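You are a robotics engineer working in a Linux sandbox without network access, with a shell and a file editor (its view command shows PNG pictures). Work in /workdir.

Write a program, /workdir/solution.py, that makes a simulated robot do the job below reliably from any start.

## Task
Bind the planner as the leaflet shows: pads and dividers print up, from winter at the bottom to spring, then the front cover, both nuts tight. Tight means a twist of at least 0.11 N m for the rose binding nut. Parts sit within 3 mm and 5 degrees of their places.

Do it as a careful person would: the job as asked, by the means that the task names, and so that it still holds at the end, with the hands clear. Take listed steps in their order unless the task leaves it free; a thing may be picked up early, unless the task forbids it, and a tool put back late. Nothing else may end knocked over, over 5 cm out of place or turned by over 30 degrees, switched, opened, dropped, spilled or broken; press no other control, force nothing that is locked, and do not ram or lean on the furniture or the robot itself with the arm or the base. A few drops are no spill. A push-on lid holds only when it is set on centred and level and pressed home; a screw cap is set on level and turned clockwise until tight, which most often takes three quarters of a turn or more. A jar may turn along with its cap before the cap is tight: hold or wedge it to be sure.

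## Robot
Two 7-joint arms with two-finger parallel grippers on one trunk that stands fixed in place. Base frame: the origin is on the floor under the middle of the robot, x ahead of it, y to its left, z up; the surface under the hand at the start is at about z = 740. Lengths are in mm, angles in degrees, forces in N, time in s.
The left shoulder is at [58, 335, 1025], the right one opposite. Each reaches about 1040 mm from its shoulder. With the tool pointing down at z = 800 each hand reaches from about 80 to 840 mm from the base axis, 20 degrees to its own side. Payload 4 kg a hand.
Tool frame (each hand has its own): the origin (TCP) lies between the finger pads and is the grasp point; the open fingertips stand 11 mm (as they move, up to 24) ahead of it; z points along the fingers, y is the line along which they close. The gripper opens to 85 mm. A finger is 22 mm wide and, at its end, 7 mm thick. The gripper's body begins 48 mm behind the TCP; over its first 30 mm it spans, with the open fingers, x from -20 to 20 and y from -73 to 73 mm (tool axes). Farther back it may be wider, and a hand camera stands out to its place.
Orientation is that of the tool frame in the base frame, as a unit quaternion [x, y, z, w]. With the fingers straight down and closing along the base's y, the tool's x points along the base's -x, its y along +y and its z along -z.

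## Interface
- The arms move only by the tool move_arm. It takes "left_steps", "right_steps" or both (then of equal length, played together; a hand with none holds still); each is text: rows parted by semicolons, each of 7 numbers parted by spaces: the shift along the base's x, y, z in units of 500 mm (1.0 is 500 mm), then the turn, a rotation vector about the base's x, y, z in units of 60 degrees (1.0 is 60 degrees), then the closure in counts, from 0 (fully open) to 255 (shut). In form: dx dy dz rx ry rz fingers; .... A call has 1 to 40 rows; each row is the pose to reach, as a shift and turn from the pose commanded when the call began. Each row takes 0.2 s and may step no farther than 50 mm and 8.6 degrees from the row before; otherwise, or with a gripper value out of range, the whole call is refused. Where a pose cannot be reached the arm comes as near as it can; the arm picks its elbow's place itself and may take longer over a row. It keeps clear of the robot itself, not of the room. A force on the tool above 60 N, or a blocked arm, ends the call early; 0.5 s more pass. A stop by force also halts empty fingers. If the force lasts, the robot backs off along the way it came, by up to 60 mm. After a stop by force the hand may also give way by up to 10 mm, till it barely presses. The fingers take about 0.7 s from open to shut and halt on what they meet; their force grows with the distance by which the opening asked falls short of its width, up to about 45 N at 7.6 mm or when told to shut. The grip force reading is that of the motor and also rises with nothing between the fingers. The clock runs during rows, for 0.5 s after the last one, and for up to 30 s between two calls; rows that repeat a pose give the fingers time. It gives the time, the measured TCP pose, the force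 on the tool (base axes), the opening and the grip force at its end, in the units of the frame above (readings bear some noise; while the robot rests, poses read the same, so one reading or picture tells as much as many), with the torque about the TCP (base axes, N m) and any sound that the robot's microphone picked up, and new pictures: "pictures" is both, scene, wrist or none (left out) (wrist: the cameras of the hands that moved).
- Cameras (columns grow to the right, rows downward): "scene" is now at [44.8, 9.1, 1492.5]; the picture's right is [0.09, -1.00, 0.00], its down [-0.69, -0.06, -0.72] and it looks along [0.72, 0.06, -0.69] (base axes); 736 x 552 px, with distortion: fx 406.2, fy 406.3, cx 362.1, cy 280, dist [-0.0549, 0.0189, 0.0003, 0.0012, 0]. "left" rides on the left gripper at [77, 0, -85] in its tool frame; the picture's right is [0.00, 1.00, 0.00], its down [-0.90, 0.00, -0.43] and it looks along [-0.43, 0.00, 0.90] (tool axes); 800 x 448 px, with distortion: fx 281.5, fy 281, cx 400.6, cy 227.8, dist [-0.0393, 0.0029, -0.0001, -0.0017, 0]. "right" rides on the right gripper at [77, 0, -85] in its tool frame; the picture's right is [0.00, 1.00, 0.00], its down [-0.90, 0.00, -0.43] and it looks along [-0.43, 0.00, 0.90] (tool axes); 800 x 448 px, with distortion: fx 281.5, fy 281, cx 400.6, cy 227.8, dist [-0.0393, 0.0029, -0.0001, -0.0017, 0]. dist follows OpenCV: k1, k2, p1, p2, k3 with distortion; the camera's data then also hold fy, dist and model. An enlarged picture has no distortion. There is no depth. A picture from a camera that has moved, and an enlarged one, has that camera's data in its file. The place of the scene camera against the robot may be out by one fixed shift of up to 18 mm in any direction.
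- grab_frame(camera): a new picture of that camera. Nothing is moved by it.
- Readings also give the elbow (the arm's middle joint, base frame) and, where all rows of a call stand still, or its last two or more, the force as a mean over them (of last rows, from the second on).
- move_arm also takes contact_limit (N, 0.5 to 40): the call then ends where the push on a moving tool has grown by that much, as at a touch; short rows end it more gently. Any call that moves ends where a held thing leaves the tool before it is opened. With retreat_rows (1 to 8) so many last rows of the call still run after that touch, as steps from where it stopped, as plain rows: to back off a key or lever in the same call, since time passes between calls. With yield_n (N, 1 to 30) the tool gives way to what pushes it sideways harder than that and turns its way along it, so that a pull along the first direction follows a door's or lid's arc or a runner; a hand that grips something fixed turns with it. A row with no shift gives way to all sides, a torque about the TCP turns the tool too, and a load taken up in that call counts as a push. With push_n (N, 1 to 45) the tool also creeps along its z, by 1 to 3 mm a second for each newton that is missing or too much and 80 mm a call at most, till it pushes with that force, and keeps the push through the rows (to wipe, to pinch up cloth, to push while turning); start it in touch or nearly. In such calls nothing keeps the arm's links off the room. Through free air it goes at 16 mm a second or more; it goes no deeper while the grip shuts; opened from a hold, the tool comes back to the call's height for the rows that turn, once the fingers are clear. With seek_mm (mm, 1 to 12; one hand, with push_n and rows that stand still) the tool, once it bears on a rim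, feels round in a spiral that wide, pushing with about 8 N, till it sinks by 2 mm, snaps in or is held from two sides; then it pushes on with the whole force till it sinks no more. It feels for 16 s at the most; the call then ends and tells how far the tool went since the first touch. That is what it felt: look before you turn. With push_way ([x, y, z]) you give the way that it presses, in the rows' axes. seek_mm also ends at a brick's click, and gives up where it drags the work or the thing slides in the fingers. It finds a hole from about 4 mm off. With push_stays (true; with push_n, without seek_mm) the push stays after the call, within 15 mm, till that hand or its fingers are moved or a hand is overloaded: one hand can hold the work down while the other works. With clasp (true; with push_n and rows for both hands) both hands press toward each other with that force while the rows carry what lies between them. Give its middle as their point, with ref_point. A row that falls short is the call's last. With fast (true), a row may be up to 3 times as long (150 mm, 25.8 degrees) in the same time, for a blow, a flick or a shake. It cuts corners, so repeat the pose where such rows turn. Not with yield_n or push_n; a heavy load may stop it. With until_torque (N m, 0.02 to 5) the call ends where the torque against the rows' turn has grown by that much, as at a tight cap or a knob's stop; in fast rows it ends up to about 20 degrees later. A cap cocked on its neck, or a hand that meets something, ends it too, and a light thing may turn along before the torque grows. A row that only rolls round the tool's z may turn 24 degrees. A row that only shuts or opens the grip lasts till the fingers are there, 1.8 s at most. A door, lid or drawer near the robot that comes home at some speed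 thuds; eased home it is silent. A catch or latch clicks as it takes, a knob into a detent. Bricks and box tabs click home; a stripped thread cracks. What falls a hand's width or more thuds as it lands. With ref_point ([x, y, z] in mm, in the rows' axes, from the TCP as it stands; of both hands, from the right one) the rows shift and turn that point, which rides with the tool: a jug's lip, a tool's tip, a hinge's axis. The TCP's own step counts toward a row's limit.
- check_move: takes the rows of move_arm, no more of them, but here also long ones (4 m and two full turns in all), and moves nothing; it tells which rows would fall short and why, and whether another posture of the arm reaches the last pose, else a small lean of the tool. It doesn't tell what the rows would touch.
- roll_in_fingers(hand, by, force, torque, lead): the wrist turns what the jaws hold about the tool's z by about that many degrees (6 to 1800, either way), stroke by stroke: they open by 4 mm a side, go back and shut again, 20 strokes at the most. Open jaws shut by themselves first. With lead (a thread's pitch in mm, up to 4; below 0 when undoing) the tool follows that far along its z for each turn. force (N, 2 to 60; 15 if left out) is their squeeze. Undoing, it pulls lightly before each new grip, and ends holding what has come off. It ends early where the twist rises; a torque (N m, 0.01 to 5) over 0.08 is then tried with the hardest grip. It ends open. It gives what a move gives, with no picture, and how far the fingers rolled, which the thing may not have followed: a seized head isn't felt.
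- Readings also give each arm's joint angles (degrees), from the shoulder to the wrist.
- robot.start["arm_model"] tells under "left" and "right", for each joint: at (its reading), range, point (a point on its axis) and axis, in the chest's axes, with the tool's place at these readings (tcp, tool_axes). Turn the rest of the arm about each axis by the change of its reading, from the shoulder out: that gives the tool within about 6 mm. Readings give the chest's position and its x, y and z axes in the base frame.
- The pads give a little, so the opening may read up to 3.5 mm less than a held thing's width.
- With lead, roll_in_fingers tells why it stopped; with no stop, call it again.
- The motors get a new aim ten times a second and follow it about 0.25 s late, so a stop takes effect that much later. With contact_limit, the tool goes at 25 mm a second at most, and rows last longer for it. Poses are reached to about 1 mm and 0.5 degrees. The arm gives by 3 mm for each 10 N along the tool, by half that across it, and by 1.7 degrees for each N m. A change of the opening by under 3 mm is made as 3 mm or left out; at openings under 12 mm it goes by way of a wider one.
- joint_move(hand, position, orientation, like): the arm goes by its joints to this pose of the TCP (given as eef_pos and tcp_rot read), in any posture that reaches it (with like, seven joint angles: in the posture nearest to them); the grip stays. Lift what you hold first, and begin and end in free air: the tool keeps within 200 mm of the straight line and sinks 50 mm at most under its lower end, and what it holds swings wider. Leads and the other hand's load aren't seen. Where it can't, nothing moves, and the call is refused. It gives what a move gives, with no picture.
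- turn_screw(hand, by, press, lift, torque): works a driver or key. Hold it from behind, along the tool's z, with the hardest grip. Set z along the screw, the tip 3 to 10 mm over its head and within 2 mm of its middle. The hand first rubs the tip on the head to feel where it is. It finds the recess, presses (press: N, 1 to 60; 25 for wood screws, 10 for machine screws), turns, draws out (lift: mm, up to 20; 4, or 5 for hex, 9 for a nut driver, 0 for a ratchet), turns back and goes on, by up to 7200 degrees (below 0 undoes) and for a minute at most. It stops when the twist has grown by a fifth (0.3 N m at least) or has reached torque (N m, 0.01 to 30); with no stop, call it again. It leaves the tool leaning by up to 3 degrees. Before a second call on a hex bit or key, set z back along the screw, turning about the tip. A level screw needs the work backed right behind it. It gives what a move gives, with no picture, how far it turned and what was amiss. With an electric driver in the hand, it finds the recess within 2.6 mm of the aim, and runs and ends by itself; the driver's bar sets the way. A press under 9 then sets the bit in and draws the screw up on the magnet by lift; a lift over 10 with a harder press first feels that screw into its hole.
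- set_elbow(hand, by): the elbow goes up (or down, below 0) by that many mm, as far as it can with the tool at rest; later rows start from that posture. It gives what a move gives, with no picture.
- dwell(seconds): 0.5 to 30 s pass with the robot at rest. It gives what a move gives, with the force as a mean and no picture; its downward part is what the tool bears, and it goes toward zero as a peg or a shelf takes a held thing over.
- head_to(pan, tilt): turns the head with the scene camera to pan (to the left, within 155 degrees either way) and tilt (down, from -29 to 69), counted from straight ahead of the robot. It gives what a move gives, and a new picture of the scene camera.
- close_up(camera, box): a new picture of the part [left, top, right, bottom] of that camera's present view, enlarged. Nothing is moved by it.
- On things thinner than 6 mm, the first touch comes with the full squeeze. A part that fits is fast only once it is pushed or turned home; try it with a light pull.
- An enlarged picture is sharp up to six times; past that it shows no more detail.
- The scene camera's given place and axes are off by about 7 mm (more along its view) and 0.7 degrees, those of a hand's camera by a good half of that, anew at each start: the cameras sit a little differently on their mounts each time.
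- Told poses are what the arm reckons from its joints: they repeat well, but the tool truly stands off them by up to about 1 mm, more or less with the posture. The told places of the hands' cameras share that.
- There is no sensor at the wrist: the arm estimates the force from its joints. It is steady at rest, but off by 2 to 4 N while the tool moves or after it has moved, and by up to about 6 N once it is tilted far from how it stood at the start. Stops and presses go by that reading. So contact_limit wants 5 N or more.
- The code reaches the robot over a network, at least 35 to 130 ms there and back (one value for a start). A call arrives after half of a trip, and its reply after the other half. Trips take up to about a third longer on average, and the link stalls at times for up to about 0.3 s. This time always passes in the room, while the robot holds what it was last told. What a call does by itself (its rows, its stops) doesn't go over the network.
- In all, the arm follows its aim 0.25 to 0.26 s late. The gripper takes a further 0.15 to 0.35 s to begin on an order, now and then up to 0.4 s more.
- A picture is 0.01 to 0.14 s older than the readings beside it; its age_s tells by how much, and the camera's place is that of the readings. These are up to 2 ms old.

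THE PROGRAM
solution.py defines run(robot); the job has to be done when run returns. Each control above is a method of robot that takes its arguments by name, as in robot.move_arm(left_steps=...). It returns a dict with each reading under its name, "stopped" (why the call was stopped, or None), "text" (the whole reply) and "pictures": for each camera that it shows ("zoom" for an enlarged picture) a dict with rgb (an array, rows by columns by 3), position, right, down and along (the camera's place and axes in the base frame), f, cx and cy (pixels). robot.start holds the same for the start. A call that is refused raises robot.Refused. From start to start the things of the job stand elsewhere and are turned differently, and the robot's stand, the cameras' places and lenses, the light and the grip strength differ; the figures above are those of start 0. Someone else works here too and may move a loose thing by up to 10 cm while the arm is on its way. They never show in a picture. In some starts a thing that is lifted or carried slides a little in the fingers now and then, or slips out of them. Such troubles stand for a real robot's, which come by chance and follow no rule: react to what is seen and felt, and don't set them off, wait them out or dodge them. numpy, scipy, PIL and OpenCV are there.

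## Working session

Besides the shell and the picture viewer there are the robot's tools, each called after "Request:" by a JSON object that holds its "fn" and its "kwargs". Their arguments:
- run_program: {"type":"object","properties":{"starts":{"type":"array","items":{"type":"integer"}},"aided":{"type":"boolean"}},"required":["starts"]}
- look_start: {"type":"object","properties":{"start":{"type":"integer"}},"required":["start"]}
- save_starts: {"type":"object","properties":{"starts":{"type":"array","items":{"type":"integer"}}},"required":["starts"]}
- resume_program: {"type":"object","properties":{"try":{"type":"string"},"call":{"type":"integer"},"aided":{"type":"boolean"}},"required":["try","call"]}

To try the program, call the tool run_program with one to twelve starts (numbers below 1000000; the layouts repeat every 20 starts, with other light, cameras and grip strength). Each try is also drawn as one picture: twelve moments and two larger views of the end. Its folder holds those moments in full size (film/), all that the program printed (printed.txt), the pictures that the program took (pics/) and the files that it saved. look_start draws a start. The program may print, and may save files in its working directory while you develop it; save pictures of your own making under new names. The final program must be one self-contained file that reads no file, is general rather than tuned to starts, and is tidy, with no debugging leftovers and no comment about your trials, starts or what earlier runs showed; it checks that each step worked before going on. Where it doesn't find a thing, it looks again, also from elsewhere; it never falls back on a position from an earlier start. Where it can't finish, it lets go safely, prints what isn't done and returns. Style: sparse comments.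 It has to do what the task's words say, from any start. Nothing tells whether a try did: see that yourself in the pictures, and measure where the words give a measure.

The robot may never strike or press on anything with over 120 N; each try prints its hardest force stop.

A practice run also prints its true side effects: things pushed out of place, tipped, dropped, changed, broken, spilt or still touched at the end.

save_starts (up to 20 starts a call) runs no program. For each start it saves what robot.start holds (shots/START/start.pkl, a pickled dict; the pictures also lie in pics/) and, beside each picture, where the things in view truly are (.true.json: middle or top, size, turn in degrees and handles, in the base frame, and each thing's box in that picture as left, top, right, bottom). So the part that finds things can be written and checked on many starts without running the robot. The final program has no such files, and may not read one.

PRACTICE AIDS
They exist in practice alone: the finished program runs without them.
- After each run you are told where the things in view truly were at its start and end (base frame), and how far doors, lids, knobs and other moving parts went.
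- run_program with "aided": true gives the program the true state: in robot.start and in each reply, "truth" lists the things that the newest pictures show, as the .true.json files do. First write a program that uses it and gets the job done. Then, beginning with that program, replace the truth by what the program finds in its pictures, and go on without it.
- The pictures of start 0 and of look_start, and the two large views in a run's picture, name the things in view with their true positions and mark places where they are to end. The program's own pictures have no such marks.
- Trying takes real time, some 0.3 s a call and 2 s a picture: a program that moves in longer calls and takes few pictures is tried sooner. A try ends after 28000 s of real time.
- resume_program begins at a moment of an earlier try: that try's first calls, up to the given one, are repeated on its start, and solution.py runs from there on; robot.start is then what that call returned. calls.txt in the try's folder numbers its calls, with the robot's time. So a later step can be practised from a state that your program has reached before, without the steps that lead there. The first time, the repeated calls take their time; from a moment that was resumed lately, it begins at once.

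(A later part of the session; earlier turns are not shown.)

```bash
cd /workdir && sed -n 800,1250p dev/sol.py; cat dev/dbg.py
```

```text
        else:
            raise Stuck("the %s does not go onto the posts" % sheet.name)
        arm.grip(sheet.thick + 9)
        arm.shift(-45 * a, step=8)
        top = np.r_[low[:2], self.stack_top + sheet.thick]
        flat = heading(self.jig_yaw), heading(self.jig_yaw + 90)
        view = watcher.zoom(self.post(0) - 20 * X, 105)
        rise = sheet_rise(view, sheet, top, *flat)
        if not -5 < rise < POST_TOP - 1 - top[2] or not shows_print(view, top, *flat):
            raise Stuck("the %s does not lie on the stack" % sheet.name)
        self.stack_top = top[2]
        self.withdraw(watcher)
        self.withdraw(arm)

    def line_up(self, arm, watcher, sheet, hold):
        """Centres the holes just above the tips; gives the hold as measured."""
        tips = self.tips[watcher]
        goal = np.r_[tips.mean(0)[:2], POST_TOP + 4 + sheet.thick / 2]
        for attempt in range(6):
            self.check_hold(arm, sheet.thick, sheet.name)
            axes = arm.axes @ hold[1]
            a, b, face = axes[:, 1], -axes[:, 0], sheet.thick / 2 * axes[:, 2]
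            view = watcher.zoom(self.post(0) - 20 * X, 105)
            holes = find_holes(view, arm.at + arm.axes @ hold[0] + face, a, b)
            if holes is None:
                arm.shift(np.array([-6, 4 * (-1) ** attempt, 0]), settle=1)
                continue
            middle = holes.mean(0)
            if not shows_print(view, middle, a, b):
                raise Stuck("the %s shows no print" % sheet.name)
            skew = bearing(holes[1] - holes[0]) - bearing(tips[1] - tips[0])
            axes = turn(axes[:, 2], skew - bearing(b) + self.jig_yaw + 90) @ axes
            hold = arm.axes.T @ (middle - face - arm.at), arm.axes.T @ axes
            if np.linalg.norm(level(holes - tips), axis=1).max() < 0.7 and middle[2] < goal[2] + face[2] + 4:
                return hold
            arm.go(self.sheet_pose(sheet, hold, goal), step=10, settle=1)
        if holes is None:
            raise Stuck("the holes of the %s were not found" % sheet.name)
        return hold

    # ------------------------------------------------------------ nuts

    def clearance(self, points, foot):
        """Least distance of the points from whatever stands round a nut at `foot`."""
        boxes = [(self.jig, self.jig_yaw, (70, 93), self.stack_top), (self.jig, self.jig_yaw, (12, 114), TABLE + 10)]
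        boxes += [(self.post(side), 0, (11, 11), self.stack_top + NUT_HEIGHT) for side in (-1, 1)]
        boxes += [box for rack in self.racks for box in rack.boxes()]
        boxes += [(nut, 0, (11, 11), nut[2] + 20) for nut in self.loose_nuts if np.linalg.norm(nut - foot) > 15]
        least = np.inf
        for centre, yaw, half, top in boxes:
            if top > foot[2] + 2:
                outside = np.abs(((points - centre) @ turn(Z, yaw))[:, :2]) - half
                gaps = np.column_stack([outside, points[:, 2] - top])
                least = min(least, (np.linalg.norm(np.maximum(gaps, 0), axis=1) + np.minimum(gaps.max(1), 0)).min())
        return least

    def plan_grip(self, arm, foot, leans, yaws=None):
        """The roomiest grip on a nut at `foot`, as (clearance, lean, yaw, back), or None."""
        points, facing = hand_points(34), arm.facing(foot)
        best, plan = -np.inf, None
        for lean in leans:
            span = 40 if lean > 20 else 90
            for yaw in facing + np.arange(-span, span + 1, 10) if yaws is None else yaws:
                for back in (2.5,) if lean > 20 else (7, 11, 16):
                    at, axes = nut_grip(foot, lean, yaw, back)
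                    if abs(yaw - facing) > span or not (arm.reaches(at, axes) and arm.reaches(at + 60 * Z, axes)):
                        continue
                    room = self.clearance(at + points @ axes.T, foot)
                    merit = min(room, 9) - abs(yaw - facing) / 30 - abs(back - 11) / 10
                    if merit > best:
                        best, plan = merit, (room, lean, yaw, back)
        return plan

    def free_spot(self, arm, lean):
        """A clear place on the table where the arm can let go of a nut at that lean, and the yaw for it."""
        best, found = 3.0, None
        for x in (590, 615, 640):
            for y in self.jig[1] + np.arange(-150, 151, 30):
                foot = np.array([x, y, TABLE])
                room = self.clearance(foot[None] + 5 * Z, foot - 20 * Z)
                plan = self.plan_grip(arm, foot, [lean], arm.facing(foot) + np.array([0, -30, 30, -60, 60]))
                if plan and plan[0] > 3 and min(room, 90) - abs(y - self.jig[1]) / 20 > best:
                    best, found = min(room, 90) - abs(y - self.jig[1]) / 20, (foot, plan[2])
        return found

    def stroke(self, arm):
        """The lean at which the arm can swing round its post, and the yaws where a stroke begins and ends."""
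        post = self.post(arm.side)
        facing = arm.facing(post)
        for half in (42, 34, 26):
            for lean in range(30, 47):
                if arm.reaches(*nut_grip(post + 4 * Z, lean, facing + half)):
                    return lean, facing + half, facing - half
        raise Stuck("the %s post is out of reach" % arm.name)

    def search_nuts(self, arm):
        """Places where a loose nut seems to lie, the likeliest first."""
        for x, offsets in ((600, (90, -20)), (680, (300, 160)), (680, (-220, -100))):
            viewer = arm if offsets[0] > 0 else self.other(arm)
            views = [self.overview(viewer, self.jig[1] + arm.side * out, x) for out in offsets]
            if viewer is not arm:
                self.withdraw(viewer)
            spots = []
            for floor in (TABLE, self.stack_top):
                for score, foot in find_nuts(views, floor):
                    local = np.abs((foot - self.jig) @ turn(Z, self.jig_yaw))
                    on_jig = local[0] < 70 and local[1] < 93
                    on_post = min(np.linalg.norm(level(foot - self.post(side))) for side in (-1, 1)) < 10
                    if on_jig == (floor > TABLE) and not on_post and 535 < foot[0] < self.jig[0] + 70:
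                        spots.append((score, foot))
            spots.sort(key=lambda spot: -spot[0])
            self.loose_nuts = [foot for score, foot in spots if score > 0.7][:2]
            yield from sorted(self.loose_nuts, key=lambda foot: -arm.side * foot[1])
            yield from [foot for score, foot in spots if score <= 0.7][:2]

    def inspect_nut(self, arm, foot):
        """Looks straight down on the place; gives the nut with the way its bore faces, or None."""
        for attempt in range(3):
            yaw = arm.facing(foot)
            above = np.r_[foot[:2], max(foot[2] + 215, self.stack_top + 150)]
            arm.aim(above - 10 * heading(yaw), leaning(36, yaw))
            near = [spot for score, spot in find_nuts([arm.look()], foot[2])
                    if np.linalg.norm(spot - foot) < (125 if score > 0.75 else 15) and spot[0] > 535]
            if not near:
                return None
            seen = min(near, key=lambda spot: np.linalg.norm(spot - foot))
            moved, foot = np.linalg.norm(seen - foot) > 15, seen
            if not moved:
                break
        view = arm.zoom(foot + 10 * Z, 48)
        face = find_nut_face(view, foot + NUT_HEIGHT * Z, 8)
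        if face is not None:
            floor = face[2] - NUT_HEIGHT if face[2] > foot[2] + NUT_HEIGHT + 5 else foot[2]
            return Nut(np.r_[face[:2], floor], Z if shows_bore(view, face, X, Y) else -Z)
        found = find_nut_on_edge(view, foot + NUT_RADIUS * Z)
        if found is None:
            return None
        middle, axis = found
        axis = axis * np.sign(axis @ heading(yaw))
        arm.aim(above - 100 * axis, leaning(36, (yaw + bearing(axis)) / 2))
        near_face = middle - NUT_HEIGHT / 2 * axis
        toward = shows_bore(arm.zoom(near_face, 48), near_face, np.cross(Z, axis), Z)
        return Nut(middle - NUT_RADIUS * Z, -axis if toward else axis)

    def pick_nut(self, arm, foot, plan):
        at, axes = nut_grip(foot, *plan[1:])
        arm.opening = 34.0
        arm.go((np.r_[at[:2], max(at[2] + 60, self.stack_top + 35)], axes), (at + 22 * Z, axes), settle=1)
        if arm.feel(at, axes, limit=7) and arm.at[2] > at[2] + 2:
            raise Retry("the fingers met something above the nut")
        arm.grip(SHUT)
        if not self.holds(arm, 2 * NUT_RADIUS):
            arm.grip(34.0)
            raise Retry("the fingers did not close on the nut")

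    def lift_nut(self, arm):
        arm.go((np.r_[arm.at[:2], self.stack_top + 48], arm.axes), step=20)
        self.check_hold(arm, 2 * NUT_RADIUS, "nut")

    def rearrange_nut(self, first, nut):
        """Sets a nut down on a clear spot, tipped toward lying on its bore where it does not yet."""
        on_edge = abs(nut.bore[2]) < 0.5
        for tip in ((60, 0) if on_edge else (74, 0) if nut.bore[2] > 0 else (0,)):
            for arm in (first, self.other(first)):
                yaws, way = None, 1
                if on_edge:
                    way = np.sign(nut.bore @ heading(arm.facing(nut.foot)))
                    yaws = [bearing(way * nut.bore)]
                plan = self.plan_grip(arm, nut.foot, [50 if way > 0 else -10] if tip else [0, 10, 20, 35], yaws)
                spot = plan and plan[0] > 0 and self.free_spot(arm, plan[1] - way * tip)
                if spot:
                    if arm is not first:
                        self.withdraw(first)
                    self.move_nut(arm, nut, plan, leaning(plan[1] - way * tip, spot[1]), spot[0])
                    if arm is not first:
                        self.withdraw(arm)
                    return spot[0]
        raise Retry("there is no room to take the nut")

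    def move_nut(self, arm, nut, plan, axes, spot):
        self.pick_nut(arm, nut.foot, plan)

        def half_height(bore):
            return NUT_HEIGHT / 2 * abs(bore[2]) + NUT_RADIUS * np.linalg.norm(level(bore))

        held = arm.axes.T @ (nut.foot + half_height(nut.bore) * Z - arm.at)
        height = max(half_height(axes @ arm.axes.T @ nut.bore), -((hand_points(23) - held) @ axes[2]).min())
        at = spot + (height + 1.5) * Z - axes @ held
        self.lift_nut(arm)
        arm.go((np.r_[at[:2], arm.at[2]], axes), (at + 12 * Z, axes), step=30)
        self.check_hold(arm, 2 * NUT_RADIUS, "nut")
        arm.feel(at, axes, limit=6)
        arm.grip(28.0)
        arm.grip(34.0)
        arm.shift(60 * Z, step=20)

    def fetch_nut(self, arm, lean):
        """Takes a nut that lies on its bore, at the lean that the post needs."""
        for foot in self.search_nuts(arm):
            for attempt in range(6):
                nut = self.inspect_nut(arm, foot)
                if nut is None:
                    break
                self.loose_nuts = [other for other in self.loose_nuts if np.linalg.norm(other - nut.foot) > 15]
                plan = self.plan_grip(arm, nut.foot, [lean]) if nut.bore[2] < -0.5 else None
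                if plan and plan[0] > 2.5:
                    self.pick_nut(arm, nut.foot, plan)
                    return nut
                foot = self.rearrange_nut(arm, nut)
        raise Retry("no loose nut was found")

    def mount_nut(self, arm):
        """Sets a nut on the tip of the arm's post and keeps hold of it."""
        lean, start, _ = self.stroke(arm)
        nut = self.fetch_nut(arm, lean)
        held = arm.axes.T @ (nut.foot + NUT_HEIGHT * Z - arm.at)
        self.lift_nut(arm)
        axes, ahead, tip = leaning(lean, start), heading(start), self.post(arm.side)
        for attempt in range(4):
            beside = tip - 23 * ahead + (NUT_HEIGHT + 7) * Z - axes @ held
            arm.go((beside + 12 * Z, axes), (beside, axes), step=30, settle=2)
            self.check_hold(arm, 2 * NUT_RADIUS, "nut")
            view = arm.zoom(tip - 15 * ahead + 10 * Z, 50)
            face, seen = find_nut_face(view, arm.at + arm.axes @ held, 9), find_tip(view, self.post(arm.side))
            if face is None or seen is None:
                continue
            held, tip = arm.axes.T @ (face - arm.at), seen
            for height in (4, 2.5):
                arm.go((tip + (NUT_HEIGHT + height) * Z - axes @ held, axes), step=10, settle=1)
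            arm.shift(-7 * Z, step=1.5, settle=1)
            self.check_hold(arm, 2 * NUT_RADIUS, "nut")
            face = find_nut_face(arm.zoom(tip + 10 * Z, 40), arm.at + arm.axes @ held, 6)
            if face is not None and np.linalg.norm(level(face - tip)) < 1.0 and face[2] < POST_TOP + NUT_HEIGHT + 1:
                self.tips[arm.name] = tip
                return
            arm.shift(10 * Z, step=5)
        self.set_nut_aside(arm, lean, held)
        raise Retry("the nut did not go onto the post")

    def set_nut_aside(self, arm, lean, held):
        spot = self.free_spot(arm, lean)
        if spot:
            axes = leaning(lean, spot[1])
            at = spot[0] + (NUT_HEIGHT + 8) * Z - axes @ held
            arm.go((np.r_[at[:2], arm.at[2] + 10], axes), (at, axes), step=30)

    def tighten_nut(self, arm):
        """Turns the nut clockwise, stroke by stroke, until it is down and the fingers slip at full grip."""
        lean, start, end = self.stroke(arm)
        tip = self.tips[arm.name]
        seat, heights = self.stack_top, []
        foot, loose = POST_TOP - 2, 32.0

        def pose(yaw, height):
            return nut_grip(np.r_[tip[:2], max(height, seat + 0.5)], lean, yaw)

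        if arm.opening != SHUT:
            at, axes = pose(start, foot)
            arm.opening = loose
            arm.go((at + 40 * Z, axes))
            arm.feel(at, axes)
            arm.grip(SHUT)
        for count in range(64):
            if not self.holds(arm, 2 * NUT_RADIUS):
                raise Stuck("the %s nut is not between the fingers" % arm.name)
            sink = THREAD_PITCH * (start - end) / 360
            axis = tip - level(arm.axes[:, 1]) * ((tip - arm.at) @ arm.axes[:, 1])
            press = 1.5 if count < 5 else 0
            rows = []
            for share in np.linspace(0, 1, 12)[1:]:
                spin = turn(Z, (end - start) * share)
                rows.append((axis + spin @ (arm.at - axis) - (press + sink * share) * Z, spin @ arm.axes, SHUT))
            if arm.play(rows):
                raise Retry("the stroke on the %s nut was stopped" % arm.name)
            foot -= sink
            back = [(*pose(yaw, foot), loose) for yaw in np.linspace(end, start, 6)[1:]]
            if arm.play([(arm.at, arm.axes, loose)] + back + back[-1:], fast=True):
                raise Retry("the fingers caught on the %s nut" % arm.name)
            if count % 4 == 0:
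                face = find_nut_face(arm.zoom(tip, 40), np.r_[tip[:2], max(foot, seat) + NUT_HEIGHT], 5)
                if face is None or np.linalg.norm(level(face - tip)) > 3:
                    raise Stuck("the %s nut is not on its post" % arm.name)
                heights.append(face[2] - NUT_HEIGHT)
                if foot < seat - 2 * sink and heights[-2] - heights[-1] < 0.4 and heights[-1] < seat + 2.5:
                    arm.shift(45 * Z, step=15)
                    return self.withdraw(arm)
            arm.grip(SHUT)
        raise Stuck("the %s nut does not come down" % arm.name)


def run(robot):
    job = Job(robot)
    try:
        job.work()
        print("The planner is bound.")
    except Stuck as trouble:
        job.clear_hands()
        print("Stopped: %s. Not done: %s." % (trouble, ", ".join(job.to_do)))


# ======== development logging
import time as _time, traceback as _tb
np.set_printoptions(precision=2, suppress=True, linewidth=250)
_N = [0]
def _short(v):
    if isinstance(v, (tuple, list)) and not hasattr(v, "_fields"): return "(" + ", ".join(_short(x) for x in list(v)[:5]) + ")"
    if isinstance(v, dict): return "{..}"
    if isinstance(v, (float, np.floating)): return "%.2f" % v
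    if isinstance(v, Sheet): return v.name
    if isinstance(v, Arm): return v.name
    if isinstance(v, np.ndarray): return str(v).replace("\n", "")
    if isinstance(v, (Job, Rack, View)): return "-"
    return str(v)
def _wrap(f, name, before=False):
    def g(*a, **k):
        if before: print("##", name, _short(a[1:]))
        r = f(*a, **k)
        if not before or r is not None: print("   =", name, _short(r))
        return r
    return g
for _n in "find_jig calibrate find_slots find_edge find_holes find_tip sheet_rise shows_print find_nuts find_nut_face shows_bore find_nut_on_edge".split():
    globals()[_n] = _wrap(globals()[_n], _n)
for _n in "survey bind carry_sheet thread_sheet mount_nut tighten_nut inspect_nut pick_nut rearrange_nut clear_hands refind_rack free_spot".split():
    if hasattr(Job, _n): setattr(Job, _n, _wrap(getattr(Job, _n), _n, True))
class _Robot:
    def __init__(s, r): s._r = r; s.start = r.start; s.Refused = r.Refused
    def __getattr__(s, n):
        f = getattr(s._r, n)
        def g(**k):
            try: r = f(**k)
            except s.Refused as e: print("REFUSED", n, e); raise
            _N[0] += 1
            h = k.get("hand") or ("left" if "left_steps" in k else "right" if "right_steps" in k else None)
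            if h:
                g_ = lambda key: np.array(r[h + "_" + key])
                print("%3d t=%.1f %s %s p%s q%s F%s T%s w%.1f g%.0f %s" % (_N[0], r["clock"], n[:4], h[0], g_("eef_pos"), g_("joint angles").round().astype(int), g_("wrist_force"), g_("ft_torque"), g_("gripper_width"), g_("finger_force"), "STOP " + r["stopped"] if r["stopped"] else ""))
                for line in r["text"].splitlines():
                    if any(w in line for w in ("heard", "sound", "crack", "thud", "click")): print("   SOUND", line)
            else: print("%3d pic %s %s" % (_N[0], n, k.get("camera")))
            s.truth = r.get("truth")
            return r
        return g
_calibrate = calibrate
def calibrate(views, eyes, *a):
    r = _calibrate(views, eyes, *a)
    print("EYES", [(e.mount.round(3).tolist(), e.gain.round(3).tolist()) for e in eyes]); return r
_run = run
def run(robot): _run(_Robot(robot))
```

```bash
cd /workdir && cat dev/sol.py dev/dbg.py > solution.py && python3 -c "import solution"
```

```text
(no output)
```

Request:
{"fn": "run_program", "kwargs": {"starts": [3]}}

```text
start 3: the program ran to its end; ended at 1046 s after 523 calls; force stops 0; side effects: none; picture: runs/011_start3/film.png
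truly, at the start (base frame, mm): blue page pad middle [724.0, -276.0, 800.0], turned -24.0 degrees; blue tab divider middle [675.0, 271.0, 807.0], turned -174.0 degrees; orange page pad middle [756.0, -202.0, 800.0], turned -24.0 degrees; orange tab divider middle [689.0, 152.0, 807.0], turned -174.0 degrees; yellow page pad middle [708.0, -312.0, 800.0], turned -24.0 degrees; yellow tab divider middle [671.0, 311.0, 807.0], turned -174.0 degrees; green page pad middle [740.0, -239.0, 800.0], turned -24.0 degrees; green tab divider middle [684.0, 192.0, 807.0], turned -174.0 degrees; planner front cover middle [680.0, 232.0, 804.0], turned -174.0 degrees; rose binding nut middle [720.0, 42.0, 746.0], turned 147.0 degrees; rose binding nut middle [682.0, -13.0, 746.0], turned -23.0 degrees; pad rack middle [732.0, -257.0, 771.0], turned -114.0 degrees; teal earbud case middle [655.0, 560.0, 752.0], turned -20.0 degrees; pink travel mouse middle [670.0, 645.0, 755.0], turned -4.0 degrees; orange battery case middle [750.0, 570.0, 750.0], turned -10.0 degrees
truly, at the end (base frame, mm): blue page pad middle [815.0, -30.0, 780.0], turned -90.0 degrees; blue tab divider middle [808.0, -30.0, 784.0], turned -90.0 degrees; orange page pad middle [814.0, -30.0, 787.0], turned -90.0 degrees; orange tab divider middle [807.0, -30.0, 791.0], turned -90.0 degrees; yellow page pad middle [814.0, -30.0, 794.0], turned -90.0 degrees; yellow tab divider middle [807.0, -30.0, 798.0], turned -90.0 degrees; green page pad middle [815.0, -31.0, 801.0], turned -89.0 degrees; green tab divider middle [808.0, -31.0, 805.0], turned -89.0 degrees; planner front cover middle [815.0, -31.0, 807.0], turned -89.0 degrees; rose binding nut middle [856.0, 9.0, 815.0], turned 148.0 degrees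; rose binding nut middle [856.0, -71.0, 815.0], turned 13.0 degrees; tab rack middle [680.0, 232.0, 771.0], turned -84.0 degrees; pad rack middle [732.0, -257.0, 771.0], turned -114.0 degrees; teal earbud case middle [655.0, 560.0, 752.0], turned -20.0 degrees; planner back cover middle [815.0, -30.0, 796.0], turned -90.0 degrees; orange battery case middle [750.0, 570.0, 750.0], turned -10.0 degrees
.3] T[ 0.16 -0.81  0.05] w22.8 g34 
503 t=1001.4 move r p[852.  -78.7 835.3] q[ -4  79 -56  31  27  56  49] F[-0.9  1.6 -1.9] T[-0.07 -0.17 -0.18] w32.0 g0 
504 t=1002.5 move r p[852.  -78.7 835.4] q[ -4  79 -56  31  27  56  49] F[-1.   1.6 -1.6] T[-0.07 -0.19 -0.18] w22.8 g34 
505 t=1005.3 move r p[847.8 -66.3 835.8] q[ 36  72  29  35   4  52 -58] F[-3.7  1.3  1.1] T[ 0.27 -0.37  0.22] w22.8 g33 
506 t=1008.8 move r p[852.6 -79.6 835.9] q[ -3  77 -50  32  21  54  51] F[-1.2 -0.3 -2.2] T[ 0.08 -0.13 -0.08] w32.0 g0 
507 pic close_up right
   = find_nut_face [856.13 -70.94 820.74]
508 t=1010.0 move r p[852.3 -79.4 836.2] q[ -3  78 -50  31  20  55  51] F[-3.3  0.1 -1.4] T[ 0.03 -0.29 -0.24] w22.8 g34 
509 t=1012.8 move r p[848.2 -66.  836.6] q[ 36  72  28  34   6  53 -58] F[-1.9  1.4  1.1] T[ 0.07 -0.36  0.27] w22.4 g34 
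510 t=1016.5 move r p[852.2 -78.9 835.3] q[ -3  78 -50  32  20  54  51] F[-1.8  1.6 -2.2] T[-0.04 -0.14 -0.08] w32.4 g0 
511 t=1017.8 move r p[852.4 -79.2 835.6] q[ -3  77 -50  32  20  54  51] F[-2.3  2.2 -2.5] T[-0.13 -0.24 -0.11] w22.8 g34 
512 t=1020.6 move r p[848.3 -66.3 835.9] q[ 36  72  29  34   4  53 -58] F[-4.8  0.5  1.7] T[ 0.21 -0.64  0.22] w22.8 g34 
513 t=1024.1 move r p[852.  -79.5 835.8] q[ -3  78 -51  32  21  54  51] F[-1.2  1.7 -2.3] T[-0.08 -0.19  0.01] w32.0 g0 
514 t=1025.4 move r p[852.  -78.5 836.1] q[ -3  78 -51  31  20  54  51] F[-1.9  1.5 -2.3] T[ 0.05 -0.39 -0.08] w22.4 g34 
515 t=1028.2 move r p[847.6 -66.3 836.2] q[ 37  72  31  35   2  52 -57] F[-4.   1.   1.5] T[ 0.06 -0.31 -0.03] w22.8 g34 
516 t=1032.4 move r p[852.2 -79.7 836.7] q[ -4  79 -56  32  28  55  48] F[-1.6  1.8 -2.1] T[-0.16 -0.38 -0.39] w32.0 g0 
517 t=1033.6 move r p[851.9 -78.5 837.2] q[ -4  79 -56  32  28  55  48] F[-2.7  3.  -1.7] T[-0.05 -0.31 -0.4 ] w22.4 g34 
518 t=1036.4 move r p[848.4 -66.4 837.6] q[ 36  72  29  35   4  52 -58] F[-5.5  2.2  0.2] T[ 0.06 -0.62  0.01] w22.8 g34 
519 t=1039.9 move r p[852.2 -79.3 835.3] q[ -3  78 -50  32  20  54  51] F[-3.1  1.3 -1.6] T[-0.07 -0.37 -0.3 ] w32.0 g0 
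520 pic close_up right
   = find_nut_face [856.1  -70.95 820.4 ]
521 t=1041.1 move r p[852.  -79.8 880.3] q[ -2  74 -50  29  20  59  50] F[-1.7  1.  -3. ] T[ 0.07 -0.4  -0.22] w32.0 g0 
522 t=1042.3 move r p[803.9 -95.2 959.1] q[ -9  63 -51  46  18  56  44] F[-1.9  1.7 -0.6] T[-0.19 -0.02 -0.19] w32.0 g0 
523 t=1045.7 join r p[ 590.3 -279.7 1010.5] q[ -1  33 -12  69   6  79 -10] F[-1.9 -0.3 -1. ] T[ 0.48 -0.17  0.01] w32.0 g0 
The planner is bound.
```

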